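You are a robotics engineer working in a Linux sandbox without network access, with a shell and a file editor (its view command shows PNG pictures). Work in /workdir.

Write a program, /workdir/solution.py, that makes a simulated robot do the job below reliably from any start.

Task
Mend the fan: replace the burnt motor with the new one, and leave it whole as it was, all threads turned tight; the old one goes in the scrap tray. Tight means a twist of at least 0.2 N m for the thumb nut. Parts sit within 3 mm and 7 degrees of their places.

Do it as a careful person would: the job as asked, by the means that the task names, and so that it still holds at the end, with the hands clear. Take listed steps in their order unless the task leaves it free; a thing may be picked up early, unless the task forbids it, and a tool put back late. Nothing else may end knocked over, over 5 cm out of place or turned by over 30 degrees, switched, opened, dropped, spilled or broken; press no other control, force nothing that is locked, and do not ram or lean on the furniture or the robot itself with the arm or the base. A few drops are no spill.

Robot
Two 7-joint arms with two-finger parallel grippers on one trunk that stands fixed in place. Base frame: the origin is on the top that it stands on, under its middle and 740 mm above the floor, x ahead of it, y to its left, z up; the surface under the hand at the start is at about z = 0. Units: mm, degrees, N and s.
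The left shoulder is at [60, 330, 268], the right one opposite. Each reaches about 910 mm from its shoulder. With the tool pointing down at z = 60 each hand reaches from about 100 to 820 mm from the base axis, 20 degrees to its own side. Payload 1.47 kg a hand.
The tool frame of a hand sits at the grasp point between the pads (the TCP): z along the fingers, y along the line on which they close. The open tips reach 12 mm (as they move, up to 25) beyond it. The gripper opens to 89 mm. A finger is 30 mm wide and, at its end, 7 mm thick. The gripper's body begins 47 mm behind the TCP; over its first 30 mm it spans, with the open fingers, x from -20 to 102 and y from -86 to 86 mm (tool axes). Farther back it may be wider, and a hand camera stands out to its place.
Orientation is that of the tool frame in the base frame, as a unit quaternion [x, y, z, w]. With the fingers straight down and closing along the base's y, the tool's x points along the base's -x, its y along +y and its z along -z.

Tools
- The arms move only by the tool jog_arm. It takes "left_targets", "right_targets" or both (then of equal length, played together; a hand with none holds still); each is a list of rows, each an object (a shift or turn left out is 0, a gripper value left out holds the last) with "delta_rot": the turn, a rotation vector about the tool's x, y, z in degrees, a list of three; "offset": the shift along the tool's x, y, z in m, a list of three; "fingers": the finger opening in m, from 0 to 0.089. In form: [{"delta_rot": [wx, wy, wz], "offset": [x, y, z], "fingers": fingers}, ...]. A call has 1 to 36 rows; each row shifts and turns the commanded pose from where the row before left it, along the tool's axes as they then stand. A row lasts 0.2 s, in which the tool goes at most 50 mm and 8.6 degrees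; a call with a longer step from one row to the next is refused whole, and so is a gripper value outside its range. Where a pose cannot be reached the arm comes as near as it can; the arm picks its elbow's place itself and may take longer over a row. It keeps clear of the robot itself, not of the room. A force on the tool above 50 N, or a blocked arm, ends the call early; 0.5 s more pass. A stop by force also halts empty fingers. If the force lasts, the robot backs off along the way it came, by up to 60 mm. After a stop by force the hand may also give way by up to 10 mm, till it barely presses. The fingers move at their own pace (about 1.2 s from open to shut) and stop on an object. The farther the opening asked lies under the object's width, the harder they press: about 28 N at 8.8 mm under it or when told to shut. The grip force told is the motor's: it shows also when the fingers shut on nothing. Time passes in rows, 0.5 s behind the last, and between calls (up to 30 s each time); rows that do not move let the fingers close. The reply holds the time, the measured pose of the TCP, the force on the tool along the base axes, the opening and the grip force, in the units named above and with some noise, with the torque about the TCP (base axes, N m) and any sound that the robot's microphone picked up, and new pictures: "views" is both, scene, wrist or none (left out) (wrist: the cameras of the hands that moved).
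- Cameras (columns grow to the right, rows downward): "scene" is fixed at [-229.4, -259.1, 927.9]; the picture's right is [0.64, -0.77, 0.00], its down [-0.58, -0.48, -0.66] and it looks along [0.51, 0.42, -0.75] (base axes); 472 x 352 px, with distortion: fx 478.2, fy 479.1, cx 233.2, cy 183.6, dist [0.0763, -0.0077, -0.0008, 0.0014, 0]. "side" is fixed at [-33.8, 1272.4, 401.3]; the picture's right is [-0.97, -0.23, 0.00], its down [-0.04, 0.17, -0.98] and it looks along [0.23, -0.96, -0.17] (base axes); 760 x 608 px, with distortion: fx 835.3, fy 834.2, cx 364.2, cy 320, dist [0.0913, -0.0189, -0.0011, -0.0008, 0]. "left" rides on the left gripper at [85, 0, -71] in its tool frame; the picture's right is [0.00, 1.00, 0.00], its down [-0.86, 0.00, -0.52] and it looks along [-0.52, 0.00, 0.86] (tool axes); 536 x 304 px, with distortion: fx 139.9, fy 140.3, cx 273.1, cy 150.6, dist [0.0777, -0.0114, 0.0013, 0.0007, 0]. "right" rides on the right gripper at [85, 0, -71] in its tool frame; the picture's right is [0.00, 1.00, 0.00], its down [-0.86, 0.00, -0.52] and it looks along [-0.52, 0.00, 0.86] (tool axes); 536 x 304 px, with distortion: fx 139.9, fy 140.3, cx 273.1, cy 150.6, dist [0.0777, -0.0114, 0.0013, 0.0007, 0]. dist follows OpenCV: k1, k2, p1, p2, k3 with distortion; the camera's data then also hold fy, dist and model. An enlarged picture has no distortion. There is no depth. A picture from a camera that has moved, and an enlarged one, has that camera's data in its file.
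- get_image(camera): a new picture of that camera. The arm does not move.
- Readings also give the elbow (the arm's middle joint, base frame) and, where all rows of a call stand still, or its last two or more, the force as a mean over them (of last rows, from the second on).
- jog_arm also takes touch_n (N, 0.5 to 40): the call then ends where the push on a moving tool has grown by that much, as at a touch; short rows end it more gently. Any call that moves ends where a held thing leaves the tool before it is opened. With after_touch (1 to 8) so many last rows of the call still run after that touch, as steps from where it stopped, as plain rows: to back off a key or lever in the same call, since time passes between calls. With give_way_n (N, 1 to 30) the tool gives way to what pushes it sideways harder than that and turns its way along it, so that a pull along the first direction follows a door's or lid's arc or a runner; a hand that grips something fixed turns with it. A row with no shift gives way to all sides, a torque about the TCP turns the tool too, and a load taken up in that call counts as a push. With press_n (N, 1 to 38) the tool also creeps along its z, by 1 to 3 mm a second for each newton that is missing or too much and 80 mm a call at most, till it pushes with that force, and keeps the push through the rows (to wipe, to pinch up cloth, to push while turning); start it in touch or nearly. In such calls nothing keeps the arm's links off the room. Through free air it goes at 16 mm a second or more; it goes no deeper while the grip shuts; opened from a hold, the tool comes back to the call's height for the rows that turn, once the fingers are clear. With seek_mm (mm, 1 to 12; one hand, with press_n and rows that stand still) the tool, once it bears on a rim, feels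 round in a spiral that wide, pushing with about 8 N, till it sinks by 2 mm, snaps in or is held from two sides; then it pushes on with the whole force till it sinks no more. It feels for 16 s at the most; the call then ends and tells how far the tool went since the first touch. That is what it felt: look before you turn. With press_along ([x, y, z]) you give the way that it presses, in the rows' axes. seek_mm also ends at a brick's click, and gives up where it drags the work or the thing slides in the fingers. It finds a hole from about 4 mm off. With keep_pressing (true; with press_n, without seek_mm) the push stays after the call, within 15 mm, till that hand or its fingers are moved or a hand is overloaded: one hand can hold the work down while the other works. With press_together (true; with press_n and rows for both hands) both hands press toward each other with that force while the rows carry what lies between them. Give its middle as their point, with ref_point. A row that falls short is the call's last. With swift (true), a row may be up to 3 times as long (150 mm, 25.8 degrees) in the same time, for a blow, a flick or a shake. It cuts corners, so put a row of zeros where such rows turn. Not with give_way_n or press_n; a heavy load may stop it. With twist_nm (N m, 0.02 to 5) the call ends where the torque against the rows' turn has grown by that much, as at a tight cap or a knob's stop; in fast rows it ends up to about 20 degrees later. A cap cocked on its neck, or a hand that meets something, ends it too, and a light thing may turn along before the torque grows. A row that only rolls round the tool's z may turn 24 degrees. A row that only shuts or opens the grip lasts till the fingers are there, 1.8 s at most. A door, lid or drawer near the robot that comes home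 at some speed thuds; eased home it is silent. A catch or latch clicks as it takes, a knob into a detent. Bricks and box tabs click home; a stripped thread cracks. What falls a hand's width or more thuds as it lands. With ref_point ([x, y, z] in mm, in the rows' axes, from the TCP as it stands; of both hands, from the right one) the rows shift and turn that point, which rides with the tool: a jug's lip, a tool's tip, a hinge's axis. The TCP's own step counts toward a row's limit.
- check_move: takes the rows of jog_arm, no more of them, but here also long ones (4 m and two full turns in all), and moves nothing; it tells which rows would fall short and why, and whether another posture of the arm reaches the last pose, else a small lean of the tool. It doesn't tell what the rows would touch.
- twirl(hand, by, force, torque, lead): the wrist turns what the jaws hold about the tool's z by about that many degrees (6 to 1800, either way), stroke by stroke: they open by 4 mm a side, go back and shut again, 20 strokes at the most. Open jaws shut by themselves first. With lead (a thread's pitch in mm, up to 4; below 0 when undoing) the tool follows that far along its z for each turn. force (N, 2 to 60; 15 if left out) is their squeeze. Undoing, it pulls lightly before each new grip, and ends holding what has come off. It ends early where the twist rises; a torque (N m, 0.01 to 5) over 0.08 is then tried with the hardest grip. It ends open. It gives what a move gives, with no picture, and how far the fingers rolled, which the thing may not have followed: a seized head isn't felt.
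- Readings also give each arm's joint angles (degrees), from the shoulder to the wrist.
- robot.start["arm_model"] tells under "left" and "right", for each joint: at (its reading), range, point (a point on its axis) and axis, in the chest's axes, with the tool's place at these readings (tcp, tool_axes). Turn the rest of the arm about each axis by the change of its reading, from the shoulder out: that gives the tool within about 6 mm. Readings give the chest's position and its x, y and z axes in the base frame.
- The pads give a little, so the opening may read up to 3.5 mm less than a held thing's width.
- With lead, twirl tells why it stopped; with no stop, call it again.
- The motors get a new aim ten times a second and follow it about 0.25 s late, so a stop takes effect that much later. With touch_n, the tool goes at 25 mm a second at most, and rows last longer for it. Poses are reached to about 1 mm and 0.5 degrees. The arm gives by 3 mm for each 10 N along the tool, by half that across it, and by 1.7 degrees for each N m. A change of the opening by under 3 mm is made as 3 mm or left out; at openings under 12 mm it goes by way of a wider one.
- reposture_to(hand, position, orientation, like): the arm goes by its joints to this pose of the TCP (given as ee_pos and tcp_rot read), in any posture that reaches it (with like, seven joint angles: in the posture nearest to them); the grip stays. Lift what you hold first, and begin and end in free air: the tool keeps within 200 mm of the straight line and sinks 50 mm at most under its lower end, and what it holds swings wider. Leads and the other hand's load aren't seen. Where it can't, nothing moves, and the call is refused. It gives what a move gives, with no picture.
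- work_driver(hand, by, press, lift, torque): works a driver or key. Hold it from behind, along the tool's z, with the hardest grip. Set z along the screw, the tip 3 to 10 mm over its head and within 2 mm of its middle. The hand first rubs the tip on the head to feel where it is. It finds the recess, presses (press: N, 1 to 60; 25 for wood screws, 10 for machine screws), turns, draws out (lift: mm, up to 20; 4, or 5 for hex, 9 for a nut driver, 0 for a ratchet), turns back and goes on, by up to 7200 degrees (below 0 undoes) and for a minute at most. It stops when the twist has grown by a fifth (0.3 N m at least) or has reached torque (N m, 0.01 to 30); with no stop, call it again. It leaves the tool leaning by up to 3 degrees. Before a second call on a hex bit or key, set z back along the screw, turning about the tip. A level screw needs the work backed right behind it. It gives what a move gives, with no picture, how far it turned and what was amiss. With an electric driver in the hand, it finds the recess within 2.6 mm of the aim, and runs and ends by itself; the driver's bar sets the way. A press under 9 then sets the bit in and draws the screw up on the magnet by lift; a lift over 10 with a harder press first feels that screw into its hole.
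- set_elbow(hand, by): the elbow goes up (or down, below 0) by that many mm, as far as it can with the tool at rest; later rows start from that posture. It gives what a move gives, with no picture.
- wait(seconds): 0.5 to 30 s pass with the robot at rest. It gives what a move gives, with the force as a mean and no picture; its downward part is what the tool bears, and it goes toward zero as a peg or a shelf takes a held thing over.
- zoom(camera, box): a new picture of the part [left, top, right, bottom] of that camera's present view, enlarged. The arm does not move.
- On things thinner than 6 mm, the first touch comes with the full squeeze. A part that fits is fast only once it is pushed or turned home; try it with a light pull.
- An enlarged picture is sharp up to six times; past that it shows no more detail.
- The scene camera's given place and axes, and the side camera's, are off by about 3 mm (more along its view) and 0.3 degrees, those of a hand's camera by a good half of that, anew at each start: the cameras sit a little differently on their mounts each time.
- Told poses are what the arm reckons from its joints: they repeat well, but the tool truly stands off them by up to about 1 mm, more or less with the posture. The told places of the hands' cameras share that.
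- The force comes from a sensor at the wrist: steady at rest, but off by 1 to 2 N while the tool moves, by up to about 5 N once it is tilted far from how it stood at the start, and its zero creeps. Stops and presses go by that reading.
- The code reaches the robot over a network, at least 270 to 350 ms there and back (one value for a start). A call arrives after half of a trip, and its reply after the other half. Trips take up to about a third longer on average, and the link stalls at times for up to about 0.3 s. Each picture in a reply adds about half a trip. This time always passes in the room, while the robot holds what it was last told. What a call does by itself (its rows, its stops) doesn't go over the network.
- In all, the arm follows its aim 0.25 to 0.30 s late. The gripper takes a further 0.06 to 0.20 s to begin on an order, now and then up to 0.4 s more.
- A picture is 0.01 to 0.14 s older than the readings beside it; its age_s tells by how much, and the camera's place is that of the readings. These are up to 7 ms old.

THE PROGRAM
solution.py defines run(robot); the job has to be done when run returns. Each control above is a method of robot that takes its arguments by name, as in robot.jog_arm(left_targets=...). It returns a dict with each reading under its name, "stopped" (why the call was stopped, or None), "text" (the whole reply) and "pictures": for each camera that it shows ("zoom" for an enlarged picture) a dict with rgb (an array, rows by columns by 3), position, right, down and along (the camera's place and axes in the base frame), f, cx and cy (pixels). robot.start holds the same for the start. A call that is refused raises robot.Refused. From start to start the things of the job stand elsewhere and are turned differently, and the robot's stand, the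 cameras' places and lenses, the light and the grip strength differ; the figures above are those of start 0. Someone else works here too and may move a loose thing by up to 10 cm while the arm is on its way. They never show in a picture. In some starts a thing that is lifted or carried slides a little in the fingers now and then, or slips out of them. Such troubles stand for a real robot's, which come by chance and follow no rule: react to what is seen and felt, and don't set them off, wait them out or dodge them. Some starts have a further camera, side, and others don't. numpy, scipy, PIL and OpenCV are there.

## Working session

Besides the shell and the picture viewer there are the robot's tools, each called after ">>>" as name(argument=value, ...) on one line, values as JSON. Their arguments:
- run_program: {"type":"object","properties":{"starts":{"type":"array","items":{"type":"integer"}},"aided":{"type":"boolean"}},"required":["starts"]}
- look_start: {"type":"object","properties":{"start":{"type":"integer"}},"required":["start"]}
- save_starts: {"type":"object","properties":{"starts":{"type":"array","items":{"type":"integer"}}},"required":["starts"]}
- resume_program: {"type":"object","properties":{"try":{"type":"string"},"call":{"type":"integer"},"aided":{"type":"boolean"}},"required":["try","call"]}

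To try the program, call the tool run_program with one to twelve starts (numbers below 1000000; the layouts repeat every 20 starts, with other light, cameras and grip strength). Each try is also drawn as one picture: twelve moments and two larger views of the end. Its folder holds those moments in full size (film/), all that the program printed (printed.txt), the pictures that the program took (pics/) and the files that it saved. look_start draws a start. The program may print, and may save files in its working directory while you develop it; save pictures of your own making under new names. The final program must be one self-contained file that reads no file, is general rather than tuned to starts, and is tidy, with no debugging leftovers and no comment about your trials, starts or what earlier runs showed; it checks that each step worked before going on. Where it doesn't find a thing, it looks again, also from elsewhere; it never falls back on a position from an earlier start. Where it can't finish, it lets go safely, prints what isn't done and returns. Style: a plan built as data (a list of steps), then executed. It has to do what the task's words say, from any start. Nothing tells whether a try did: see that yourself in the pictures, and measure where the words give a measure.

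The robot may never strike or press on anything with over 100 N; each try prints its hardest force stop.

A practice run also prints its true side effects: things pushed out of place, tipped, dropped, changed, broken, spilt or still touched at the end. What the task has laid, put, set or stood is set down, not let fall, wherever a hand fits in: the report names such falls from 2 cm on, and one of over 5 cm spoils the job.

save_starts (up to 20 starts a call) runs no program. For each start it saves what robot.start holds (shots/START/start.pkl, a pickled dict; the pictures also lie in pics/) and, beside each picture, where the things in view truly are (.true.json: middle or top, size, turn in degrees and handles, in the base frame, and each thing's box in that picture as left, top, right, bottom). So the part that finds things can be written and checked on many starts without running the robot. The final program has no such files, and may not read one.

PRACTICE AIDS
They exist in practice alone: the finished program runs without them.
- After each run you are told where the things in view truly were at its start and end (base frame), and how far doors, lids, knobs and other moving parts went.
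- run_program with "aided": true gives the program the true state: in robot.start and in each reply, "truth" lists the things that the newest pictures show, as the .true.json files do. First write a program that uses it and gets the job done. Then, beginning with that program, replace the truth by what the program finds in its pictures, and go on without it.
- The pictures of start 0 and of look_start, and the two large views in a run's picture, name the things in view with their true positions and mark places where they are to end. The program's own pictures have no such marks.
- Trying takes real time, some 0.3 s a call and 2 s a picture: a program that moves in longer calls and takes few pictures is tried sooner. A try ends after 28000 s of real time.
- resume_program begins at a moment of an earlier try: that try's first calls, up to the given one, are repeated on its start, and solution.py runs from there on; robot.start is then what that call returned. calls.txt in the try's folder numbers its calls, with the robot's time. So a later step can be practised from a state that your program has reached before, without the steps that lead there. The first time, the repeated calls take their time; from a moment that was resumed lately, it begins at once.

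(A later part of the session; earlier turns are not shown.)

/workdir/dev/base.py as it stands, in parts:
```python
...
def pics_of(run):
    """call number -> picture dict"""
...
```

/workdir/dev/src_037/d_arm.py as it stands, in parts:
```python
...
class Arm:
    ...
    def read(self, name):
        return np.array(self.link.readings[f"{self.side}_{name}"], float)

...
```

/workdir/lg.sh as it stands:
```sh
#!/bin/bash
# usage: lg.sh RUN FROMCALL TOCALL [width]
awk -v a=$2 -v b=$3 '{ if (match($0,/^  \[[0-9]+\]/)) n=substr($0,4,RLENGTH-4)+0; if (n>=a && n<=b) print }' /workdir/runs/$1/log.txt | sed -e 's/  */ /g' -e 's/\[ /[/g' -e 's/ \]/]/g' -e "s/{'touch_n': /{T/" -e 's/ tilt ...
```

```bash
cd /workdir; ./lg.sh 037_start57 340 378 210; grep "found \|    grip " runs/037_start12/log.txt | tail -3 | cut -c1-200; cat > /tmp/t.py <<'E'
exec(open('/workdir/dev/base.py').read())
ims=[]
for run,ns in (('037_start57',(364,366,382,384)),('037_start28',(673,675)),('037_start12',None)):
    P=pics_of(run)
    if ns is None: ns=sorted(P)[-2:]
    ims+=[cv2.resize(cv2.imread(P[n]),(536,304)) for n in ns]
cv2.imwrite('/workdir/pics/m.png',np.vstack([np.hstack(ims[i:i+2]) for i in range(0,8,2)]))
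E
python /tmp/t.py
```

```text
 [342] t=757 r jog_3 p=[193.1 243.4 125.1] y-24 l0.2 F=[0.1 -0.9 -0.8] T=-0.01 w=57.6 g=0.0 j=[75 29 2 96 -1 56 102] 
 fit confirm #343 new motor s=0.84 like=0.76 [205.8 237.8 0.] y156.1 d=[-0.3 -0.2 0.] [0. 0. 0.1] ERR [0. 0.5 0.] 0.1
 [344] t=759 r jog_1 p=[193.6 243.3 113.5] y-24 l0.2 F=[0.2 -0.5 -1.] T=-0.01 w=57.6 g=0.1 j=[75 29 2 96 -1 54 102] 
 [345] t=763 r jog_19 {T6} p=[193.3 243.2 38.6] y-24 l0.2 F=[-0.2 -0.5 -0.7] T=-0.01 w=57.6 g=0.0 j=[75 36 2 99 -2 45 102] 
 [346] t=764 r jog_1 p=[193.3 243.3 38.9] y-24 l0.2 F=[0.2 -0.6 -0.8] T=-0.01 w=57.6 g=0.0 j=[75 36 2 99 -2 45 102] 
 [347] t=766 r jog_2 [0.0] p=[193.3 243.3 38.9] y-24 l0.2 F=[-0.1 -0.4 -0.5] T=-0.02 w=46.1 g=27.7 j=[75 36 2 99 -2 45 102] 
 [348] t=770 r jog_12 {T12} p=[193.1 244.1 83.9] y-24 l0.2 F=[0.2 -0.7 -4.] T=-0.01 w=46.1 g=27.5 j=[75 32 2 97 -1 51 102] 
 [349] t=772 r jog_7 p=[192.9 243.5 205.3] y-24 l0.2 F=[0.3 -0.9 -4.6] T=-0.01 w=46.1 g=27.4 j=[75 24 3 89 -1 67 102] 
 [350] t=777 r repo p=[195.6 9.9 205.6] y-180 l0.3 F=[0.3 -0.7 -3.8] T=-0.02 w=46.1 g=26.9 j=[69 -18 -1 139 0 59 -111] 
 fit confirm #351 frame s=0.94 like=0.62 [181.1 10.2 0.] y-0.1 d=[-0.6 0. 0.] [-0. -0. -0.] ERR [1.1 0.2 0.] -0.1
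 fit check_grip #352 new motor s=0.87 like=0.17 [183.3 9.6 166.2] y-0.1 l0.3 d=[-1.3 -0.1 0.5] [-0.1 0.2 -0.2] ERR [2.3 -0.4 -0.8] -0.1
 fit check_grip #352 new motor s=0.89 like=0.20 [183.7 9.6 165.7] y-0.1 l0.3 d=[-1.8 -0.1 1.] [-0. -0. -0.2] ERR [2.7 -0.4 -1.3] -0.1
 [354] t=781 r jog_4 p=[194.9 10.2 93.5] y-180 l0.1 F=[0.2 -0.6 -0.7] T=-0.02 w=4.8 g=2.0 j=[69 -6 0 149 0 37 -112] @4 the held thing left the tool heard: thud
 [355] t=782 r jog_4 p=[195.2 10.1 93.6] y180 l0.2 F=[1.8 -0.6 -0.5] T=-0.01 w=0.0 g=21.7 j=[69 -6 0 149 0 37 -112] 
!! Beginning a step again: the new motor slipped out of the fingers
 [356] t=784 r jog_2 [0.014] p=[195.2 10.1 93.6] y180 l0.2 F=[0.4 -0.9 -1.] T=-0.01 w=14.1 g=0.0 j=[69 -6 0 149 0 37 -112] 
 [357] t=787 r jog_12 {T12} p=[194.6 10.1 139.] y180 l0.2 F=[0.1 -1.2 -0.8] T=-0.01 w=14.1 g=0.1 j=[68 -12 0 146 0 46 -112] 
 [358] t=789 r jog_4 p=[194.7 9.7 205.2] y180 l0.2 F=[0. -1. -1.2] T=-0.01 w=14.1 g=0.2 j=[68 -19 0 140 0 59 -112] 
 hunt new motor last [181.5 10.2 54.7] y0.0
 [359] t=792 r repo p=[195.5 10.4 206.2] y150 l0.1 F=[0.2 -0.8 -0.8] T=-0.01 w=14.1 g=0.1 j=[66 -19 2 140 1 59 -82] 
 [361] t=797 r repo p=[194.9 10.1 205.5] y0 l0.3 F=[0.2 -1. -0.8] T=0.00 w=14.1 g=0.1 j=[66 -19 3 140 1 59 67] 
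 look_round [195. 10.1 0.] 170 [360, 362]
 [363] t=800 r repo p=[203.5 -54.6 205.4] y0 l0.1 F=[0.3 -0.5 -0.5] T=0.00 w=14.1 g=0.0 j=[63 -30 0 149 0 62 62] 
 [365] t=804 r repo p=[203.1 -54.1 205.5] y150 l0.2 F=[0.4 -0.9 -0.8] T=-0.02 w=14.1 g=0.1 j=[63 -30 0 149 0 62 -87] 
 look_round [203. -53.9 30.] 103 [364, 366]
 fit rated #364 new motor s=0.22 like=0.00 [169.9 -62.6 57.2] y-4.3 d=[2.9 -8.7 0.2] [-0.1 -0.2 -4.3] ERR [-8.1 -73.3 51.2] -5.3
 fit rated #364 new motor s=0.16 like=0.01 [189.5 -56.4 56.8] y17.4 l0.6 d=[19.4 12.2 -0.2] [0.6 -0.3 -6.6] ERR [11.5 -67.2 50.8] 16.4
 fit rated #364 new motor s=0.19 like=0.00 [167.3 -64.1 57.3] y42.8 l0.8 d=[-11.5 16.6 0.3] [-0.6 0.5 -5.2] ERR [-10.7 -74.8 51.3] 41.8
 fit rated #364 new motor s=0.23 like=0.00 [206.7 -91.6 57.8] y88.1 l1.7 d=[14.8 -3.4 0.8] [-0.4 1.7 16.1] ERR [28.7 -102.3 51.8] 87.1
 fit rated #364 new motor s=0.21 like=0.01 [211.7 -92.1 49.6] y103.5 l0.5 d=[4.9 -2.4 0.1] [-0.3 0.3 7.5] ERR [33.7 -102.9 43.6] 102.5
 fit rated #364 new motor s=0.20 like=0.00 [233.7 -64.1 5.8] y125.7 l0.9 d=[12.7 20.9 -0.2] [-0.3 -0.9 5.7] ERR [55.7 -74.9 -0.2] 124.7
 fit rated #364 new motor s=0.22 like=0.00 [231.2 -74.9 98.] y154.6 l0.5 d=[-0.9 0.1 0.5] [0.5 0.1 10.6] ERR [53.2 -85.7 92.] 153.6
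 fit rated #364 new motor s=0.18 like=0.00 [215.4 -74.4 97.9] y156.0 d=[-22.8 -13. 0.4] [-0.1 -0.1 -12.] ERR [37.4 -85.2 91.9] 155.0
 fit rated #364 new motor s=0.17 like=0.00 [243.1 -53.3 97.5] y-154.9 l1.8 d=[4.9 -6.9 -0.] [1.7 -0.3 13.1] ERR [65.1 -64.1 91.5] -155.9
 fit rated #364 new motor s=0.19 like=0.00 [228.5 -47.2 49.7] y-144.3 l0.9 d=[-3.6 -14.5 0.2] [-0.8 0.4 -0.3] ERR [50.5 -58. 43.7] -145.3
 fit rated #364 new motor s=0.25 like=0.00 [197.6 -17.1 56.8] y-108.0 d=[-23.3 5.6 -0.2] [-0.1 0.1 12.] ERR [19.6 -27.9 50.8] -109.0
 fit rated #364 new motor s=0.23 like=0.00 [214.4 -18.3 57.] y-90.4 l0.8 d=[7.6 -0.2 -0.] [-0.5 -0.6 5.6] ERR [36.4 -29.1 51.] -91.4
 fit rated #364 new motor s=0.22 like=0.00 [189.3 -17.6 56.5] y-88.0 l0.3 d=[-2.5 2.1 -0.5] [0.3 -0.1 -16.] ERR [11.3 -28.3 50.5] -89.0
 fit rated #364 new motor s=0.16 like=0.00 [184.6 -49.6 57.] y-45.2 l1.5 d=[5.8 -22.5 0.] [1. 1.2 2.8] ERR [6.6 -60.4 51.] -46.2
 fit rated #364 new motor s=0.28 like=0.00 [172.2 -35.6 56.9] y-2.0 l1.4 d=[2.1 3.6 -0.1] [1.3 -0.5 22.] ERR [-5.8 -46.4 50.9] -3.0
 fit rated #364 new motor s=0.17 like=0.00 [179.1 -33.1 62.1] y3.1 l55.6 d=[12.2 6.1 0.3] [0.6 2.6 1.7] ERR [1.1 -43.9 56.1] 2.1
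 fit rated #364 new motor s=0.20 like=0.01 [185.7 -34.8 50.2] y9.1 l55.5 d=[21.6 20.3 0.4] [0.5 -12.6 -8.3] ERR [7.7 -45.6 44.2] 8.1
 fit rated #364 new motor s=0.21 like=0.00 [174. -90.3 55.1] y50.2 l54.7 d=[6.1 -19.5 -0.6] [-0.3 1.7 1.3] ERR [-4. -101.1 49.1] 49.2
 fit rated #364 new motor s=0.18 like=0.01 [165.2 -87.4 54.7] y80.3 l54.9 d=[-12.6 -3.8 0.4] [-0.1 7.4 4.5] ERR [-12.8 -98.2 48.7] 79.3
 fit rated #364 new motor s=0.22 like=0.01 [195.4 -88.7 58.9] y79.7 l54.8 d=[3.4 2.6 0.1] [-0.2 -13.3 -9.4] ERR [17.4 -99.4 52.9] 78.7
 fit rated #364 new motor s=0.21 like=0.00 [210.6 -64.9 18.9] y103.0 l54.2 d=[2.4 27.5 -0.9] [-0.9 -14.6 -9.5] ERR [32.6 -75.7 12.9] 102.0
 fit rated #364 new motor s=0.17 like=0.00 [225.5 -99.8 102.9] y146.8 l54.4 d=[2.1 -12.8 -0.8] [-0.5 2.1 1.7] ERR [47.5 -110.6 96.9] 145.8
 fit rated #364 new motor s=0.21 like=0.02 [250.4 -84.8 120.4] y174.6 l55.3 d=[15.3 -9. 0.1] [0.3 5.3 3.8] ERR [72.4 -95.6 114.4] 173.6
 fit rated #364 new motor s=0.26 like=0.04 [254.5 -82. 105.9] y-177.7 l55.7 d=[13.3 -21.1 0.6] [0.7 -8.6 -5.2] ERR [76.5 -92.7 99.9] -178.7
 fit rated #364 new motor s=0.22 like=0.00 [222.7 -36. 61.3] y-138.1 l54.9 d=[-18.1 8.7 -0.5] [-0.1 3.6 4.] ERR [44.7 -46.7 55.3] -139.1
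 fit rated #364 new motor s=0.36 like=0.00 [228.9 -9.3 59.9] y-111.8 l54.8 d=[-4.8 20.8 -0.4] [-0.2 7. 4.5] ERR [50.9 -20.1 53.9] -112.8
 fit rated #364 new motor s=0.26 like=0.02 [227.8 -19.5 60.1] y-93.6 l55.2 d=[6.4 0.1 -0.1] [0.2 1. 1.9] ERR [49.8 -30.3 54.1] -94.6
 fit rated #364 new motor s=0.25 like=0.00 [192.6 -27.6 73.8] y-74.7 l55.2 d=[-13.3 -12.5 0.] [0.1 -2.3 -1.5] ERR [14.6 -38.3 67.8] -75.7
 fit rated #364 new motor s=0.23 like=0.00 [188. -25.3 78.8] y-58.6 l54.7 d=[-1.8 -8.1 0.5] [-0.3 -8.7 -6.] ERR [10. -36.1 72.8] -59.6
 fit rated #364 new motor s=0.20 like=0.00 [185.9 -36. 75.2] y-24.7 l54.9 d=[9.8 -10.2 -0.1] [-0.1 -0.7 -0.4] ERR [7.9 -46.8 69.2] -25.7
 fit rated #364 new motor s=0.19 like=0.00 [157.4 -72.4 78.3] y-16.1 l54.9 d=[-9.6 -3.7 0.] [0.1 13.3 -9.2] ERR [-20.6 -83.2 72.3] -17.1
 fit rated #364 new motor s=0.19 like=0.00 [165.2 -88.8 73.] y3.9 l56.1 d=[-10.9 -6.8 0.7] [-1.1 16.8 -11.2] ERR [-12.8 -99.5 67.] 2.9
 fit rated #364 new motor s=0.17 like=0.02 [191.8 -97.8 60.7] y42.9 l55.4 d=[2. -7.2 0.5] [-0.4 4.7 -2.7] ERR [13.8 -108.5 54.7] 41.9
 fit rated #364 new motor s=0.16 like=0.00 [202. -91.1 60.3] y82.7 l55.0 d=[-3.8 1.6 0.1] [-0. -8.7 6.2] ERR [24. -101.8 54.3] 81.7
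 fit rated #364 new motor s=0.18 like=0.00 [205.4 -90. 61.6] y82.8 l55.2 d=[-16. -1.8 -0.2] [-0.3 10.2 -7.9] ERR [27.4 -100.7 55.6] 81.8
 fit rated #364 new motor s=0.19 like=0.00 [256.1 -80.8 19.7] y114.2 l55.1 d=[22.4 -3.1 -0.1] [-0.1 4.3 -3.6] ERR [78.1 -91.6 13.7] 113.2
 fit rated #364 new motor s=0.20 like=0.00 [235.1 -73. 83.5] y139.8 l55.4 d=[-5.6 -9.8 0.7] [-0.4 3.3 -2.5] ERR [57.1 -83.7 77.5] 138.8
 fit rated #364 new motor s=0.20 like=0.00 [243.9 -72.6 109.6] y147.9 l54.6 d=[2.6 -25.6 -0.2] [0.5 16.7 -11.4] ERR [65.9 -83.4 103.6] 146.9
 fit rated #364 new motor s=0.23 like=0.00 [251.8 -27.5 114.4] y177.1 l56.6 d=[16.7 4.5 0.1] [-1.9 9. -10.] ERR [73.8 -38.3 108.4] 176.1
 fit rated #364 new motor s=0.15 like=0.01 [242.5 -32.9 76.9] y-147.6 l54.7 d=[19.1 -12.1 0.1] [0.3 2.8 -2.1] ERR [64.5 -43.7 70.9] -148.6
 fit rated #364 new motor s=0.20 like=0.00 [195.6 -37.8 54.1] y-108.0 l54.8 d=[-12.6 -22.4 -0.2] [0.2 -10. 6.8] ERR [17.5 -48.6 48.1] -109.0
 fit rated #364 new motor s=0.25 like=0.00 [196.9 -19.4 55.2] y-88.7 l54.2 d=[4.8 -2.8 -0.6] [0.9 -6.6 3.9] ERR [18.8 -30.2 49.2] -89.7
 fit rated #364 new motor s=0.22 like=0.03 [199.4 -26.2 50.2] y-80.2 l55.3 d=[21.6 -1.9 0.4] [-0.3 7.1 -4.5] ERR [21.4 -36.9 44.2] -81.2
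 fit rated #364 new motor s=0.25 like=0.00 [187.7 -20.8 61.9] y-50.0 l55.2 d=[19.8 16.3 0.1] [-0.2 1.7 -1.1] ERR [9.7 -31.5 55.9] -51.0
 fit rated #364 new motor s=0.22 like=0.02 [159.7 -63.6 75.7] y-28.4 l55.2 d=[-4.4 -10.9 0.4] [-0.2 3.8 -2.5] ERR [-18.3 -74.4 69.7] -29.4
 fit rated #364 new motor s=0.20 like=0.00 [163.4 -54.1 93.1] y14.4 l108.6 d=[-3.6 -17.3 0.6] [0.7 13.4 -4.2] ERR [-14.6 -64.9 87.1] 13.4
 fit rated #364 new motor s=0.20 like=0.00 [162.9 -55.1 90.6] y12.6 l107.5 d=[-0.2 -2.2 -0.5] [-0.5 -10.7 3.2] ERR [-15.1 -65.9 84.6] 11.6
 fit rated #364 new motor s=0.19 like=0.00 [175.5 -71.9 82.9] y44.2 l108.6 d=[9.4 -2.7 0.9] [0.6 -3.3 0.7] ERR [-2.5 -82.7 76.9] 43.2
 fit rated #364 new motor s=0.22 like=0.00 [171.6 -86.9 66.] y74.8 l108.0 d=[-3.9 -4. 0.5] [-0. 3.8 -2.5] ERR [-6.4 -97.6 60.] 73.8
 fit rated #364 new motor s=0.19 like=0.03 [202.7 -97.4 81.7] y84.8 l107.6 d=[13. -6. -0.3] [-0.4 -10.2 2.7] ERR [24.7 -108.2 75.7] 83.8
 fit rated #364 new motor s=0.18 like=0.00 [215.8 -92.9 35.7] y113.1 l108.2 d=[9.7 0.7 0.1] [0.2 -6.5 2.] ERR [37.8 -103.7 29.7] 112.1
 fit rated #364 new motor s=0.25 like=0.00 [246.7 -97.7 114.8] y153.5 l107.9 d=[24.7 -8.7 -0.2] [-0.1 9.1 -3.] ERR [68.7 -108.4 108.8] 152.5
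 fit rated #364 new motor s=0.26 like=0.00 [252.5 -65.3 130.9] y176.5 l108.7 d=[17.8 12.8 0.9] [0.7 7.6 -2.1] ERR [74.5 -76.1 124.9] 175.5
 fit rated #364 new motor s=0.24 like=0.00 [253.3 -64.8 132.9] y-174.0 l109.2 d=[11.6 -1.6 1.4] [1.2 -5.9 2.1] ERR [75.3 -75.5 126.9] -175.0
 fit rated #364 new motor s=0.21 like=0.00 [244.2 -24.8 70.4] y-125.9 l108.5 d=[2. 21.8 0.4] [0.6 16.9 -5.3] ERR [66.2 -35.5 64.4] -126.9
 fit rated #364 new motor s=0.31 like=0.00 [242.3 -12.4 62.] y-105.7 l107.8 d=[6.5 18.9 -0.5] [-0.2 13.2 -3.8] ERR [64.3 -23.2 56.] -106.7
 fit rated #364 new motor s=0.31 like=0.05 [233.7 -23. 64.3] y-98.0 l108.6 d=[9.9 -3.1 0.3] [0.6 -2.3 1.2] ERR [55.7 -33.7 58.3] -99.0
 fit rated #364 new motor s=0.19 like=0.00 [227.8 -23.6 66.8] y-81.2 l107.9 d=[19.7 -9.2 -0.2] [-0.1 -9.1 3.3] ERR [49.8 -34.3 60.8] -82.2
 fit rated #364 new motor s=0.25 like=0.00 [212.6 -0.3 72.7] y-44.2 l107.9 d=[21. 15.4 -0.3] [-0.1 3.2 -0.6] ERR [34.6 -11.1 66.7] -45.2
 fit rated #364 new motor s=0.20 like=0.00 [194.1 -33.7 95.1] y-25.6 l107.4 d=[17.1 -10. -0.4] [-0.6 -1.2 0.] ERR [16.1 -44.4 89.1] -26.6
 fit rated #364 new motor s=0.21 like=0.00 [165. -66.3 71.5] y8.5 l107.6 d=[-2. 4.7 -0.] [0.4 -8.1 -2.6] ERR [-13. -77.1 65.5] 7.5
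 fit rated #364 new motor s=0.20 like=0.00 [161.5 -65.4 68.1] y15.0 l107.3 d=[-15.5 18.8 -0.4] [0.7 8.8 3.] ERR [-16.5 -76.1 62.1] 14.0
 fit rated #364 new motor s=0.22 like=0.00 [199. -108.9 65.8] y52.5 l108.2 d=[7.4 -16.8 0.3] [-0.2 -3.8 -0.8] ERR [21. -119.6 59.8] 51.5
 fit rated #364 new motor s=0.18 like=0.00 [225.6 -68.3 55.2] y90.1 l107.9 d=[17.5 25.1 0.2] [0. -16.8 -5.] ERR [47.6 -79.1 49.2] 89.1
 fit rated #364 new motor s=0.21 like=0.00 [227.9 -90.4 71.] y97.9 l108.0 d=[4.2 -2.5 1.] [0. -1.1 0.4] ERR [49.9 -101.2 65.] 96.9
 fit rated #364 new motor s=0.18 like=0.00 [239.5 -47.2 38.4] y132.4 l107.5 d=[3.7 29.4 -0.1] [0.4 -11.4 -3.2] ERR [61.5 -57.9 32.4] 131.4
 fit rated #364 new motor s=0.21 like=0.00 [244.7 -103. 35.1] y102.0 l108.2 d=[9. -26.5 -0.4] [-0.4 15.9 4.] ERR [66.7 -113.8 29.1] 101.0
 fit rated #364 new motor s=0.19 like=0.00 [245.6 -49. 103.9] y151.9 l106.9 d=[3.4 12.2 -0.7] [1.1 -7.4 -2.2] ERR [67.6 -59.7 97.9] 150.9
 fit rated #364 new motor s=0.21 like=0.00 [246.2 -50.5 133.8] y174.6 l107.4 d=[4.4 -5.8 -0.8] [0.6 -6.4 -2.3] ERR [68.2 -61.2 127.8] 173.6
 fit rated #364 new motor s=0.21 like=0.00 [219.1 -32.3 118.2] y-169.6 l108.5 d=[-15.5 -2.7 0.2] [-0.5 1.7 0.7] ERR [41.1 -43.1 112.2] -170.6
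 fit rated #364 new motor s=0.18 like=0.00 [221.3 -37.4 124.7] y-130.0 l106.8 d=[-0.7 -18.5 -0.9] [1.2 -13.2 -4.] ERR [43.3 -48.2 118.7] -131.0
 fit rated #364 new motor s=0.23 like=0.00 [191.5 -21.8 65.4] y-119.4 l108.0 d=[-14.7 -7.6 -0.2] [0. -0.1 0.5] ERR [13.5 -32.5 59.4] -120.4
 fit rated #364 new motor s=0.28 like=0.00 [195.8 10.9 79.9] y-111.5 l107.6 d=[6.1 27.2 -0.6] [0.3 14.2 4.] ERR [17.8 0.2 73.9] -112.5
 fit rated #364 new motor s=0.23 like=0.04 [192.5 -32. 91.2] y-66.6 l108.4 d=[16.9 -7.1 0.1] [-0.4 -5.2 -1.8] ERR [14.5 -42.8 85.2] -67.6
 fit rated #364 new motor s=0.23 like=0.00 [173. -36.1 94.] y-44.8 l107.8 d=[6.8 2.6 -0.1] [0.2 -2.8 -0.6] ERR [-5. -46.8 88.] -45.8
 fit rated #364 new motor s=0.22 like=0.03 [168.1 -67.9 95.8] y-19.7 l108.4 d=[5. -13. 0.3] [-0.4 -3.9 -1.1] ERR [-9.9 -78.6 89.8] -20.7
 fit rated #364 new motor s=0.17 like=0.00 [245.5 -40.2 31.7] y-2.6 l100.1 d=[18.6 13.7 0.3] [-1.4 -0.1 -0.9] ERR [67.5 -51. 25.7] -3.6
 fit rated #364 new motor s=0.20 like=0.00 [219.4 -34.3 47.9] y31.6 l99.8 d=[-5.5 9.9 -0.1] [6. 0.1 0.5] ERR [41.4 -45. 41.9] 30.6
 fit rated #364 new motor s=0.18 like=0.01 [235.8 -30.7 48.7] y34.4 l99.1 d=[16.8 5.4 -0.8] [-13.6 0.9 2.5] ERR [57.8 -41.5 42.7] 33.4
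 fit rated #364 new motor s=0.22 like=0.00 [213.3 -43.6 92.1] y73.5 l100.1 d=[2.9 -12.5 0.6] [2.6 -0.1 -1.6] ERR [35.3 -54.4 86.1] 72.5
 fit rated #364 new motor s=0.23 like=0.00 [207. -43.5 88.9] y106.0 l98.9 d=[6.6 -13.5 -1.1] [10.5 1.1 -2.5] ERR [29. -54.3 82.9] 105.0
 fit rated #364 new motor s=0.19 like=0.00 [199.5 -45.2 88.4] y109.5 l100.8 d=[8.6 -12.1 -0.1] [-11.5 -0.6 3.3] ERR [21.5 -56. 82.4] 108.5
 fit rated #364 new motor s=0.25 like=0.00 [171.6 -27. 75.] y150.0 l101.7 d=[-11.9 12.8 1.5] [3.3 -1.8 2.] ERR [-6.4 -37.8 69.] 149.0
 fit rated #364 new motor s=0.25 like=0.00 [180.4 -55.2 114.6] y164.4 l100.6 d=[0.9 -6.2 0.6] [-3.2 -0.6 0.3] ERR [2.4 -65.9 108.6] 163.4
 fit rated #364 new motor s=0.24 like=0.00 [187.6 -77.3 88.3] y-168.1 l99.8 d=[8.1 -18.5 -0.2] [0.5 0.2 -0.7] ERR [9.6 -88.1 82.3] -169.1
 fit rated #364 new motor s=0.25 like=0.00 [188.3 -58.6 89.2] y-129.2 l99.0 d=[4.8 9.4 -0.8] [13.4 0.8 -1.] ERR [10.3 -69.4 83.2] -130.2
 fit rated #364 new motor s=0.25 like=0.03 [206.9 -84.8 92.1] y-110.4 l101.2 d=[15.9 -10.1 0.6] [10.4 -1.1 -2.9] ERR [28.9 -95.6 86.1] -111.4
 fit rated #364 new motor s=0.26 like=0.00 [181.7 -76.2 45.1] y-101.9 l100.1 d=[-18.8 1.5 0.1] [-5.6 -0.1 0.7] ERR [3.7 -87. 39.1] -102.9
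 fit rated #364 new motor s=0.19 like=0.00 [198.6 -85. 47.5] y-83.0 l101.3 d=[-11.7 -8.3 1.] [-10.7 -1.3 2.] ERR [20.6 -95.8 41.5] -84.0
 fit rated #364 new motor s=0.26 like=0.00 [244.6 -59.1 30.5] y-40.2 l98.9 d=[25.6 12.6 -1.] [8.7 1.2 -2.5] ERR [66.6 -69.9 24.5] -41.2
< truncated lines 116-281 >
...] 8.8
 fit rated #364 new motor s=0.09 like=0.00 [115.9 -53.1 101.5] y-23.8 l13.5 d=[14.8 -5.6 2.] [5.1 -5.9 -3.6] ERR [-62.1 -63.8 95.5] -24.8
 fit rated #364 new motor s=0.19 like=0.00 [159.1 -30.2 81.3] y-22.8 l21.5 d=[-4.8 -1.9 7.3] [5.3 -1.5 7.7] ERR [-18.9 -40.9 75.3] -23.8
 fit rated #364 new motor s=0.21 like=0.15 [175.8 -130.5 11.] y19.2 l2.9 d=[17.8 -7.8 -9.9] [-14.5 -8.1 -9.1] ERR [-2.2 -141.2 5.] 18.2
 fit rated #364 new motor s=0.25 like=0.00 [184.3 -45.9 71.8] y-32.3 l40.7 d=[-0.1 0.1 -0.2] [0. 0.1 -0.2] ERR [6.3 -56.7 65.8] -33.3
 fit rated #364 new motor s=0.26 like=0.00 [175.1 -45.5 60.3] y-0.0 l14.2 d=[-0.5 -9.4 0.1] [-4.4 0.7 -1.8] ERR [-2.9 -56.2 54.3] -1.0
 fit rated #364 new motor s=0.29 like=0.02 [173.1 -45.6 58.5] y-0.4 l5.9 d=[0.1 -0. 0.2] [-0.1 -0.4 -0.1] ERR [-4.9 -56.4 52.5] -1.4
 fit rated #364 new motor s=0.26 like=0.00 [178.9 -44.4 76.9] y-1.2 l23.9 d=[3.6 -6.1 9.4] [-1.2 -0. 9.6] ERR [0.9 -55.2 70.9] -2.2
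 fit rated #364 new motor s=0.22 like=0.00 [117.9 -38.4 13.7] y-33.0 l27.8 d=[-11.2 -14.6 5.4] [-8.7 -2.8 -11.3] ERR [-60.1 -49.2 7.7] -34.0
 fit rated #364 new motor s=0.24 like=0.00 [172.8 -33.4 57.5] y-0.1 l27.1 d=[2. 12.5 4.6] [9.7 1.9 15.7] ERR [-5.2 -44.2 51.5] -1.1
 fit rated #364 new motor s=0.16 like=0.00 [141.5 -44.2 46.] y-48.0 l35.3 d=[-12.2 2.4 7.5] [3.7 10.7 12.2] ERR [-36.5 -54.9 40.] -49.0
 fit rated #364 new motor s=0.20 like=0.00 [155.9 -61. 58.7] y-23.5 l22.9 d=[8.7 9.7 -2.5] [11.6 3.5 -8.8] ERR [-22.1 -71.7 52.7] -24.5
 fit rated #364 new motor s=0.26 like=0.01 [189.3 -54.3 79.7] y57.2 l49.9 d=[0.6 11.7 4.9] [-0.3 1.2 14.3] ERR [11.3 -65.1 73.7] 56.2
 fit rated #364 new motor s=0.31 like=0.00 [186.7 -1.4 15.8] y24.6 l22.3 d=[-6.8 -0.5 1.2] [-2.3 -2.2 -11.4] ERR [8.7 -12.1 9.8] 23.6
 fit rated #364 new motor s=0.21 like=0.00 [170. -82.9 62.5] y-4.7 l13.5 d=[-1.7 -18.5 3.3] [-5.6 -6.7 1.3] ERR [-8. -93.7 56.5] -5.7
 fit rated #364 new motor s=0.21 like=0.00 [165.4 -34.3 47.] y31.9 l50.0 d=[-8.8 14.3 0.4] [10.6 -2.9 -7.2] ERR [-12.6 -45. 41.] 30.9
 fit rated #364 new motor s=0.23 like=0.00 [188.1 -119. 13.7] y89.2 l4.1 d=[-2.5 -3.9 -2.4] [2.2 21.8 9.2] ERR [10.1 -129.7 7.7] 88.2
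 fit rated #364 new motor s=0.13 like=0.00 [137.2 -80.4 19.4] y-1.1 l24.2 d=[1.6 6.3 2.4] [-5.6 10.5 8.6] ERR [-40.8 -91.1 13.4] -2.1
 fit rated #364 new motor s=0.20 like=0.00 [165.4 -103.5 22.1] y15.8 l17.9 d=[-3.7 -9.3 0.5] [2.5 0.1 -17.3] ERR [-12.6 -114.2 16.1] 14.8
 fit rated #364 new motor s=0.19 like=0.00 [148.2 -37.3 69.5] y-27.1 l31.1 d=[3.8 -1.3 9.3] [-6.1 -3.8 7.4] ERR [-29.8 -48.1 63.5] -28.1
 fit rated #364 new motor s=0.22 like=0.00 [130.4 -68.6 100.8] y-0.9 l5.9 d=[-0.3 -13.3 3.2] [-12. 6.3 -15.1] ERR [-47.6 -79.4 94.8] -1.9
 fit rated #364 new motor s=0.22 like=0.00 [182.3 -90.4 1.8] y3.8 l19.2 d=[17.1 -10.2 -4.4] [-4.5 -4.1 -9.7] ERR [4.3 -101.2 -4.2] 2.8
 fit rated #364 new motor s=0.26 like=0.00 [189.5 -38.7 70.1] y-3.2 l21.1 d=[3.2 5.2 4.2] [-1.2 5.1 10.9] ERR [11.5 -49.5 64.1] -4.2
 fit rated #364 new motor s=0.23 like=0.00 [187.9 -43.2 62.3] y-61.1 l20.3 d=[8.4 8.2 -2.7] [-4.8 -7.8 -20.1] ERR [9.9 -54. 56.3] -62.1
 fit rated #364 new motor s=0.17 like=0.00 [137.5 -87.7 8.2] y-16.3 l24.8 d=[-15.9 -3.6 0.4] [-10.9 5.1 -14.6] ERR [-40.5 -98.5 2.2] -17.3
 fit rated #364 new motor s=0.19 like=0.00 [184.2 -67.3 49.7] y4.8 l30.9 d=[10.9 -4.6 2.1] [4.4 -2.3 4.4] ERR [6.2 -78.1 43.7] 3.8
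 fit rated #364 new motor s=0.25 like=0.00 [155.5 -34.5 63.6] y11.9 l10.0 d=[-18. 6.2 -0.4] [5.1 11. 10.4] ERR [-22.5 -45.3 57.6] 10.9
 fit rated #364 new motor s=0.26 like=0.00 [178.4 -44.4 77.2] y-1.1 l24.9 d=[-0.5 -0. 0.3] [-0.3 0.9 0.] ERR [0.4 -55.2 71.2] -2.1
 fit rated #364 new motor s=0.27 like=0.00 [186.6 -34.4 69.4] y-3.4 l21.0 d=[-2.9 4.4 -0.8] [1.7 1. 0.1] ERR [8.6 -45.1 63.4] -4.4
 fit rated #364 new motor s=0.32 like=0.00 [187.9 -2.7 16.3] y26.2 l21.9 d=[1.2 -1.3 0.5] [-0.2 0.3 1.6] ERR [9.9 -13.5 10.3] 25.2
 fit rated #364 new motor s=0.19 like=0.00 [151.4 -40.8 52.4] y22.1 l19.4 d=[0.3 12.4 -2.4] [4.4 -1. -5.8] ERR [-26.6 -51.5 46.4] 21.1
 fit rated #364 new motor s=0.23 like=0.00 [178. -46.6 63.2] y1.1 l32.5 d=[-5.2 -20.7 6.9] [-10.1 5.2 3.1] ERR [-0. -57.3 57.2] 0.1
 fit rated #364 new motor s=0.19 like=0.02 [178.6 -36.5 66.1] y0.0 l23.9 d=[-2.1 2.6 -1.8] [8.8 -1. -1.8] ERR [0.6 -47.3 60.1] -1.0
 fit rated #364 new motor s=0.56 like=0.00 [179.4 5. 9.1] y1.5 l23.1 d=[-7.3 21.9 -13.6] [15.4 9.9 0.4] ERR [1.4 -5.8 3.1] 0.5
 fit rated #364 new motor s=0.20 like=0.03 [175.6 -35.2 64.7] y-0.2 l29.3 d=[0.9 -0.1 3.1] [8.6 1.4 15.5] ERR [-2.4 -46. 58.7] -1.2
 fit rated #364 new motor s=0.22 like=0.02 [168. -64.3 60.6] y-17.8 l28.7 d=[8.2 3.7 -4.6] [4.8 4.5 -2.2] ERR [-10. -75. 54.6] -18.8
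 fit rated #364 new motor s=0.24 like=0.00 [188.8 -81.6 64.3] y5.3 l22.3 d=[21.7 -5.2 5.6] [-4.2 -6.7 -13.7] ERR [10.8 -92.4 58.3] 4.3
 fit rated #364 new motor s=0.25 like=0.01 [168. -23.9 70.3] y-2.1 l23.4 d=[9.2 16.6 2.6] [13.9 -0.5 5.4] ERR [-10. -34.7 64.3] -3.1
 fit rated #364 new motor s=0.27 like=0.00 [205.4 -21.1 67.] y-22.0 l21.1 d=[1.3 12.1 0.9] [-0.4 5. 11.7] ERR [27.4 -31.9 61.] -23.0
 fit rated #364 new motor s=0.23 like=0.00 [129.1 -74.2 102.1] y-1.1 l14.1 d=[22.8 2.8 -1.3] [0.6 -9. -1.8] ERR [-48.9 -84.9 96.1] -2.1
 fit rated #364 new motor s=0.25 like=0.00 [160.8 -22.4 35.7] y-27.0 l58.9 d=[15.1 -25.3 8.9] [-17.2 -10.7 6.] ERR [-17.2 -33.2 29.7] -28.0
 fit rated #364 new motor s=0.28 like=0.00 [189.8 22.6 85.4] y-64.4 l42.9 d=[12.8 21.6 4.3] [7.1 12.8 -7.9] ERR [11.8 11.9 79.4] -65.4
 fit rated #364 new motor s=0.24 like=0.00 [140. -39.9 74.7] y8.2 l24.5 d=[-9.6 13.7 -1.4] [1.1 6.6 -2.6] ERR [-38. -50.7 68.7] 7.2
 fit rated #364 new motor s=0.22 like=0.00 [138.9 -72.1 63.5] y4.6 l34.1 d=[-11.5 -7.1 4.1] [1.5 1.7 -5.7] ERR [-39.1 -82.8 57.5] 3.6
 fit rated #364 new motor s=0.25 like=0.00 [170.9 -26.7 67.1] y-34.9 l14.1 d=[-9.8 11.8 1.3] [3.4 10.1 -2.8] ERR [-7.1 -37.5 61.1] -35.9
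 fit rated #364 new motor s=0.25 like=0.00 [167.7 -72.1 40.4] y-21.7 l63.8 d=[-3.7 -5.5 10.3] [-3.7 22. 6.7] ERR [-10.3 -82.9 34.4] -22.7
 fit rated #364 new motor s=0.14 like=0.00 [171.5 -64.2 25.2] y-46.9 l18.6 d=[7.7 13. -2.] [1.1 1.4 -10.] ERR [-6.5 -75. 19.2] -47.9
 fit rated #364 new motor s=0.28 like=0.00 [180.5 -39.3 49.3] y-1.4 l18.5 d=[-3.6 -13.9 -3.7] [-0.1 9.2 -2.1] ERR [2.5 -50. 43.3] -2.4
 fit rated #364 new motor s=0.13 like=0.00 [83.3 -48.4 89.1] y-19.8 l26.0 d=[-9.3 22.7 -3.2] [1.9 10.6 -10.9] ERR [-94.7 -59.1 83.1] -20.8
 fit rated #364 new motor s=0.22 like=0.00 [155.7 -29.3 67.5] y30.2 l11.1 d=[8.8 15.2 6.5] [13. -6.2 9.] ERR [-22.3 -40. 61.5] 29.2
 fit rated #364 new motor s=0.30 like=0.00 [189.8 27.7 84.8] y-66.8 l45.4 d=[-0. 5.1 -0.7] [-2.8 3.5 -3.9] ERR [11.8 16.9 78.8] -67.8
 fit rated #364 new motor s=0.28 like=0.00 [182.7 -38.3 48.9] y1.6 l18.9 d=[2.2 0.9 -0.4] [5. -5.6 1.8] ERR [4.7 -49.1 42.9] 0.6
 fit rated #364 new motor s=0.56 like=0.00 [179. 5.3 8.6] y1.7 l22.3 d=[-0.4 0.3 -0.5] [0.8 0.5 0.3] ERR [1. -5.4 2.6] 0.7
 fit rated #364 new motor s=0.10 like=0.00 [105. -66.9 95.] y2.3 l40.3 d=[0.8 7.4 0.7] [-6.3 -3.4 -8.1] ERR [-73. -77.6 89.] 1.3
 fit rated #364 new motor s=0.20 like=0.00 [181.6 -69.9 75.7] y-24.6 l31.5 d=[-2.1 -19.9 7.6] [-11. -8.1 7.1] ERR [3.6 -80.7 69.7] -25.6
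 fit rated #364 new motor s=0.21 like=0.00 [118.3 -73.9 104.4] y0.3 l12.6 d=[11.3 9.8 2.4] [-1. 0. -2.7] ERR [-59.7 -84.7 98.4] -0.7
 fit rated #364 new motor s=0.28 like=0.00 [236.1 5.9 29.] y-8.7 l70.7 d=[8.6 5.9 -1.] [2.4 -3.9 -7.4] ERR [58.1 -4.9 23.] -9.7
 fit rated #364 new motor s=0.18 like=0.00 [165.3 -93. 11.8] y-9.6 l26.2 d=[-1.8 -5.3 1.8] [-7.9 -4.4 1.1] ERR [-12.7 -103.8 5.8] -10.6
 fit rated #364 new motor s=0.21 like=0.13 [233.2 -111.9 34.4] y70.4 l47.0 d=[18.4 25.1 12.5] [-5.3 -16.4 -1.8] ERR [55.2 -122.7 28.4] 69.4
 fit rated #364 new motor s=0.19 like=0.00 [149.3 -31.6 34.6] y7.9 l29.1 d=[3. -13.9 -1.] [-10.8 -2. -6.1] ERR [-28.7 -42.4 28.6] 6.9
 fit rated #364 new motor s=0.27 like=0.00 [179.1 -44.5 68.2] y0.7 l26.4 d=[-3.7 8.6 1.5] [4.1 -4.1 -7.7] ERR [1.1 -55.3 62.2] -0.3
 fit rated #364 new motor s=0.24 like=0.00 [166.8 -37.5 73.2] y-18.1 l8.9 d=[14. 3.5 8.6] [-0.1 -7.9 5.8] ERR [-11.3 -48.2 67.2] -19.1
 fit rated #364 new motor s=0.16 like=0.00 [144.8 -119.4 13.] y52.6 l18.0 d=[2.5 -16.5 -2.3] [-3.5 7. 0.4] ERR [-33.2 -130.2 7.] 51.6
 fit rated #364 new motor s=0.19 like=0.00 [158.1 -77.4 77.2] y53.3 l14.3 d=[12.7 -6. 2.6] [-6.8 -1.4 -7.4] ERR [-19.9 -88.2 71.2] 52.3
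 fit rated #364 new motor s=0.17 like=0.00 [138.2 -54.2 71.1] y-21.5 l22.7 d=[-0.9 4.4 -3.9] [14.5 6.9 -7.2] ERR [-39.8 -65. 65.1] -22.5
 fit rated #364 new motor s=0.19 like=0.00 [142.2 -47.2 78.] y23.3 l17.6 d=[5.7 11.5 0.6] [6. -1. 17.3] ERR [-35.8 -58. 72.] 22.3
 fit rated #364 new motor s=0.20 like=0.00 [150.2 -39.9 24.3] y34.5 l35.7 d=[12.9 -13.6 13.] [-10.9 -4.5 5.1] ERR [-27.8 -50.6 18.3] 33.5
 fit rated #364 new motor s=0.22 like=0.20 [156.8 -133.8 48.4] y7.1 l48.8 d=[7.3 -10.7 0.6] [-8.3 4. -10.5] ERR [-21.2 -144.6 42.4] 6.1
 fit rated #364 new motor s=0.37 like=0.00 [188.1 -1.1 18.6] y36.2 l17.9 d=[4.4 -11.6 -2.] [1.8 -7.3 -8.] ERR [10.1 -11.8 12.6] 35.2
 fit rated #364 new motor s=0.12 like=0.00 [166.7 -109.3 17.2] y43.2 l73.3 d=[20.5 10. -6.9] [5.1 -6.1 2.6] ERR [-11.3 -120.1 11.2] 42.2
 fit rated #364 new motor s=0.18 like=0.00 [160.9 -104.2 2.] y-0.9 l33.8 d=[9.1 7.5 -8.4] [1. 1.9 14.] ERR [-17.1 -115. -4.] -1.9
 fit rated #364 new motor s=0.23 like=0.00 [182.7 -81.9 62.9] y-2.8 l7.3 d=[12.3 -14. 7.1] [-8.7 1.6 -6.2] ERR [4.7 -92.6 56.9] -3.8
 fit rated #364 new motor s=0.16 like=0.00 [102.7 -11.8 89.5] y-67.4 l54.8 d=[11.8 5.5 -11.5] [4.1 3.3 -11.9] ERR [-75.3 -22.5 83.5] -68.4
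 fit rated #364 new motor s=0.27 like=0.00 [179.3 -44.3 68.] y0.7 l26.7 d=[0.2 0.3 -0.1] [0.5 -0.4 -0.2] ERR [1.3 -55. 62.] -0.3
 fit rated #364 new motor s=0.29 like=0.00 [237.6 9.6 30.] y1.0 l72.1 d=[1.5 3.7 1.1] [6.3 -3.6 4.7] ERR [59.6 -1.2 24.] 0.0
 fit rated #364 new motor s=0.40 like=0.00 [187.9 4.9 14.3] y33.8 l13.5 d=[-0.2 5.9 -4.3] [4.7 -6.9 -3.4] ERR [9.9 -5.9 8.3] 32.8
 fit rated #364 new motor s=0.24 like=0.00 [209.2 -88.8 -0.7] y8.7 l33.7 d=[24.8 -6.7 -6.8] [-9.7 -8. -2.8] ERR [31.2 -99.6 -6.7] 7.7
 fit rated #364 new motor s=0.28 like=0.05 [201. -48.4 46.2] y87.5 l41.4 d=[9.1 -0.8 2.1] [-4.9 1.3 22.3] ERR [23. -59.1 40.2] 86.5
 fit rated #364 new motor s=0.20 like=0.00 [189.6 -35.9 59.7] y36.9 l62.0 d=[-4.7 0.8 -4.] [7.8 -0.4 -3.8] ERR [11.6 -46.7 53.7] 35.9
 fit rated #364 new motor s=0.26 like=0.00 [182.9 -47.5 53.5] y25.1 l36.4 d=[-0.3 7.4 -0.9] [-0.7 13.5 14.4] ERR [4.9 -58.3 47.5] 24.1
 fit rated #364 new motor s=0.26 like=0.00 [191. -21.6 48.] y54.3 l30.7 d=[-1.5 18.2 -3.1] [9. -16.5 -5.2] ERR [13. -32.3 42.] 53.3
 fit rated #364 new motor s=0.22 like=0.00 [219.1 -35.7 89.3] y-25.0 l32.6 d=[7.2 -10.3 -6.] [-1.4 -10. 13.2] ERR [41.1 -46.5 83.3] -26.0
 fit rated #364 new motor s=0.17 like=0.00 [165.1 -44.3 92.2] y36.5 l29.3 d=[17.7 7.4 2.9] [-3. -11.7 -9.3] ERR [-12.9 -55. 86.2] 35.5
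 fit rated #364 new motor s=0.21 like=0.00 [192.2 -22.1 1.9] y-10.3 l9.4 d=[16. -9.2 -5.6] [-7.8 2.3 -10.9] ERR [14.1 -32.8 -4.1] -11.3
 fit rated #364 new motor s=0.20 like=0.00 [200.8 -55.6 61.7] y45.6 l15.3 d=[0.8 -15.4 3.] [-6.7 20. 10.4] ERR [22.8 -66.3 55.7] 44.6
 fit rated #364 new motor s=0.26 like=0.00 [141.2 -27.3 67.1] y-6.8 l9.8 d=[-5.3 -3. 6.1] [4.1 13.1 3.6] ERR [-36.8 -38.1 61.1] -7.8
 fit rated #364 new motor s=0.18 like=0.00 [140.6 -52.7 81.4] y-13.7 l25.8 d=[-5.6 -8.4 1.4] [-10.9 -1.2 1.7] ERR [-37.4 -63.4 75.4] -14.7
 fit rated #364 new motor s=0.13 like=0.00 [148.6 -86.6 -1.1] y14.7 l25.0 d=[21.4 4.2 -3.1] [2.9 -9.3 -19.7] ERR [-29.4 -97.3 -7.1] 13.7
 fit rated #364 new motor s=0.21 like=0.00 [164. -34.8 65.7] y-90.6 l7.4 d=[-11.3 8.7 -0.4] [-4.3 3.9 8.7] ERR [-14. -45.5 59.7] -91.6
 fit rated #364 new motor s=0.22 like=0.00 [189.6 -42.9 65.9] y0.0 l9.6 d=[-0.8 2. 0.7] [-11.9 9.4 -12.1] ERR [11.6 -53.6 59.9] -1.0
 fit rated #364 new motor s=0.29 like=0.00 [199.5 -114.5 23.5] y75.5 l32.5 d=[-14.8 -3.3 7.2] [8.6 0.7 10.] ERR [21.5 -125.3 17.5] 74.5
 fit rated #364 new motor s=0.20 like=0.00 [187.6 -67.1 68.2] y-24.6 l17.0 d=[-10.9 -4.6 2.1] [15.8 1.8 12.4] ERR [9.6 -77.8 62.2] -25.6
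 fit rated #364 new motor s=0.29 like=0.00 [175. -1.4 15.9] y-27.1 l16.2 d=[2.5 -1.8 3.2] [-1.4 2.5 -5.1] ERR [-3. -12.2 9.9] -28.1
 fit rated #364 new motor s=0.27 like=0.02 [165.8 -31.1 51.4] y0.7 l10.0 d=[19.7 -12.8 -9.5] [-11.9 -1.8 -5.8] ERR [-12.2 -41.8 45.4] -0.3
 fit rated #364 new motor s=0.19 like=0.00 [249.5 -42.7 92.2] y-73.7 l40.4 d=[9.4 13.3 -6.4] [4.9 -3.5 -10.2] ERR [71.5 -53.4 86.2] -74.7
 fit rated #364 new motor s=0.25 like=0.00 [158.9 -1.8 64.9] y-42.4 l1.4 d=[7.4 2.9 -7.1] [-3.7 -9.7 4.8] ERR [-19.1 -12.5 58.9] -43.4
 fit rated #364 new motor s=0.28 like=0.06 [200.4 -48.1 47.2] y87.6 l41.8 d=[-0.6 0.3 1.1] [0.5 -0.5 0.3] ERR [22.4 -58.8 41.2] 86.6
 fit rated #364 new motor s=0.26 like=0.00 [176.1 -4.3 14.6] y-29.5 l17.6 d=[1.1 -2.9 -1.3] [-2.3 -4.7 -1.7] ERR [-1.9 -15.1 8.6] -30.5
 fit rated #364 new motor s=0.30 like=0.00 [200.3 -114.5 23.4] y76.4 l31.8 d=[0.7 -0. -0.1] [-0.6 -0.1 1.] ERR [22.3 -125.3 17.4] 75.4
 found new motor astray [184.9 9.7 7.3] y-5.1 l16.2 mid [187.6 13.6 49.9] cpu 88 TRUE [([192.0, 11.0, 47.0], 0)]
 grip new motor cost 40.4 right makeshift True short 0.0 tool [171. 15.2 78.2] y76.7 l175.2
 [367] t=840 r repo {'LIKE': [70, -22, 0, 144, 4, 55, 103]} p=[169.6 13.4 205.1] y-34 l4.8 F=[-0.1 -1.4 -0.7] T=-0.03 w=14.1 g=0.1 j=[67 -23 3 144 5 55 102] 
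 [369] t=842 r jog_3 p=[170. 14. 124.1] y-34 l4.8 F=[-0.1 -1. -0.7] T=-0.02 w=14.1 g=0.0 j=[66 -14 5 151 7 39 100] 
 [370] t=845 r jog_12 {T6} p=[171. 15. 78.7] y-34 l4.8 F=[-0.3 -1.3 -0.7] T=-0.03 w=14.1 g=0.1 j=[66 -6 5 153 8 30 99] 
 [371] t=846 r jog_1 p=[171. 15.1 78.9] y-34 l4.8 F=[-0.3 -1.2 -0.7] T=-0.03 w=14.1 g=0.0 j=[66 -6 5 153 7 30 99] 
 [372] t=848 r jog_2 [0.0] p=[170.8 14.6 78.9] y-34 l4.6 F=[-1.3 -3.3 0.1] T=-0.06 w=3.8 g=26.0 j=[66 -6 5 153 8 30 99] 
 [373] t=851 r jog_12 {T12} p=[169.5 13.4 123.8] y-34 l5.0 F=[0.1 -1.1 -3.7] T=-0.03 w=3.8 g=25.9 j=[65 -14 6 151 7 39 100] 
 [374] t=854 r jog_5 p=[169.7 12.9 204.6] y-34 l4.9 F=[-0.2 -1.1 -4.3] T=-0.03 w=3.8 g=25.6 j=[67 -23 3 144 6 55 101] 
 [375] t=858 r repo {'LIKE': [26, -66, 6, 166, -2, 80, 16]} p=[225.2 -112.2 221.1] y-11 l2.0 F=[0.2 -0.7 -1.2] T=-0.02 w=0.0 g=22.4 j=[48 -38 3 151 3 69 61] stopped (right hand): the held thing left the tool st
 [376] t=859 r jog_4 p=[225.3 -111.8 220.2] y-11 l1.9 F=[-0.2 -1. -1.] T=-0.02 w=0.0 g=22.6 j=[49 -38 3 151 3 69 61] 
!! Beginning a step again: the new motor slipped out of the fingers
 hunt new motor last [242.4 -116.8 149.3] y19.0 l18.7
 [377] t=861 r repo p=[242.2 -108.7 204.8] y0 l0.2 F=[0. -1. -1.1] T=0.00 w=0.0 g=22.6 j=[50 -36 0 153 0 63 50] 
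    grip bridge cost inf None
    found bridge astray [172.7 174.1  12.9] y105.4 l177.4 mid [172.7 173.8   6.6] cpu 8 TRUE []
    grip bridge cost inf None
```

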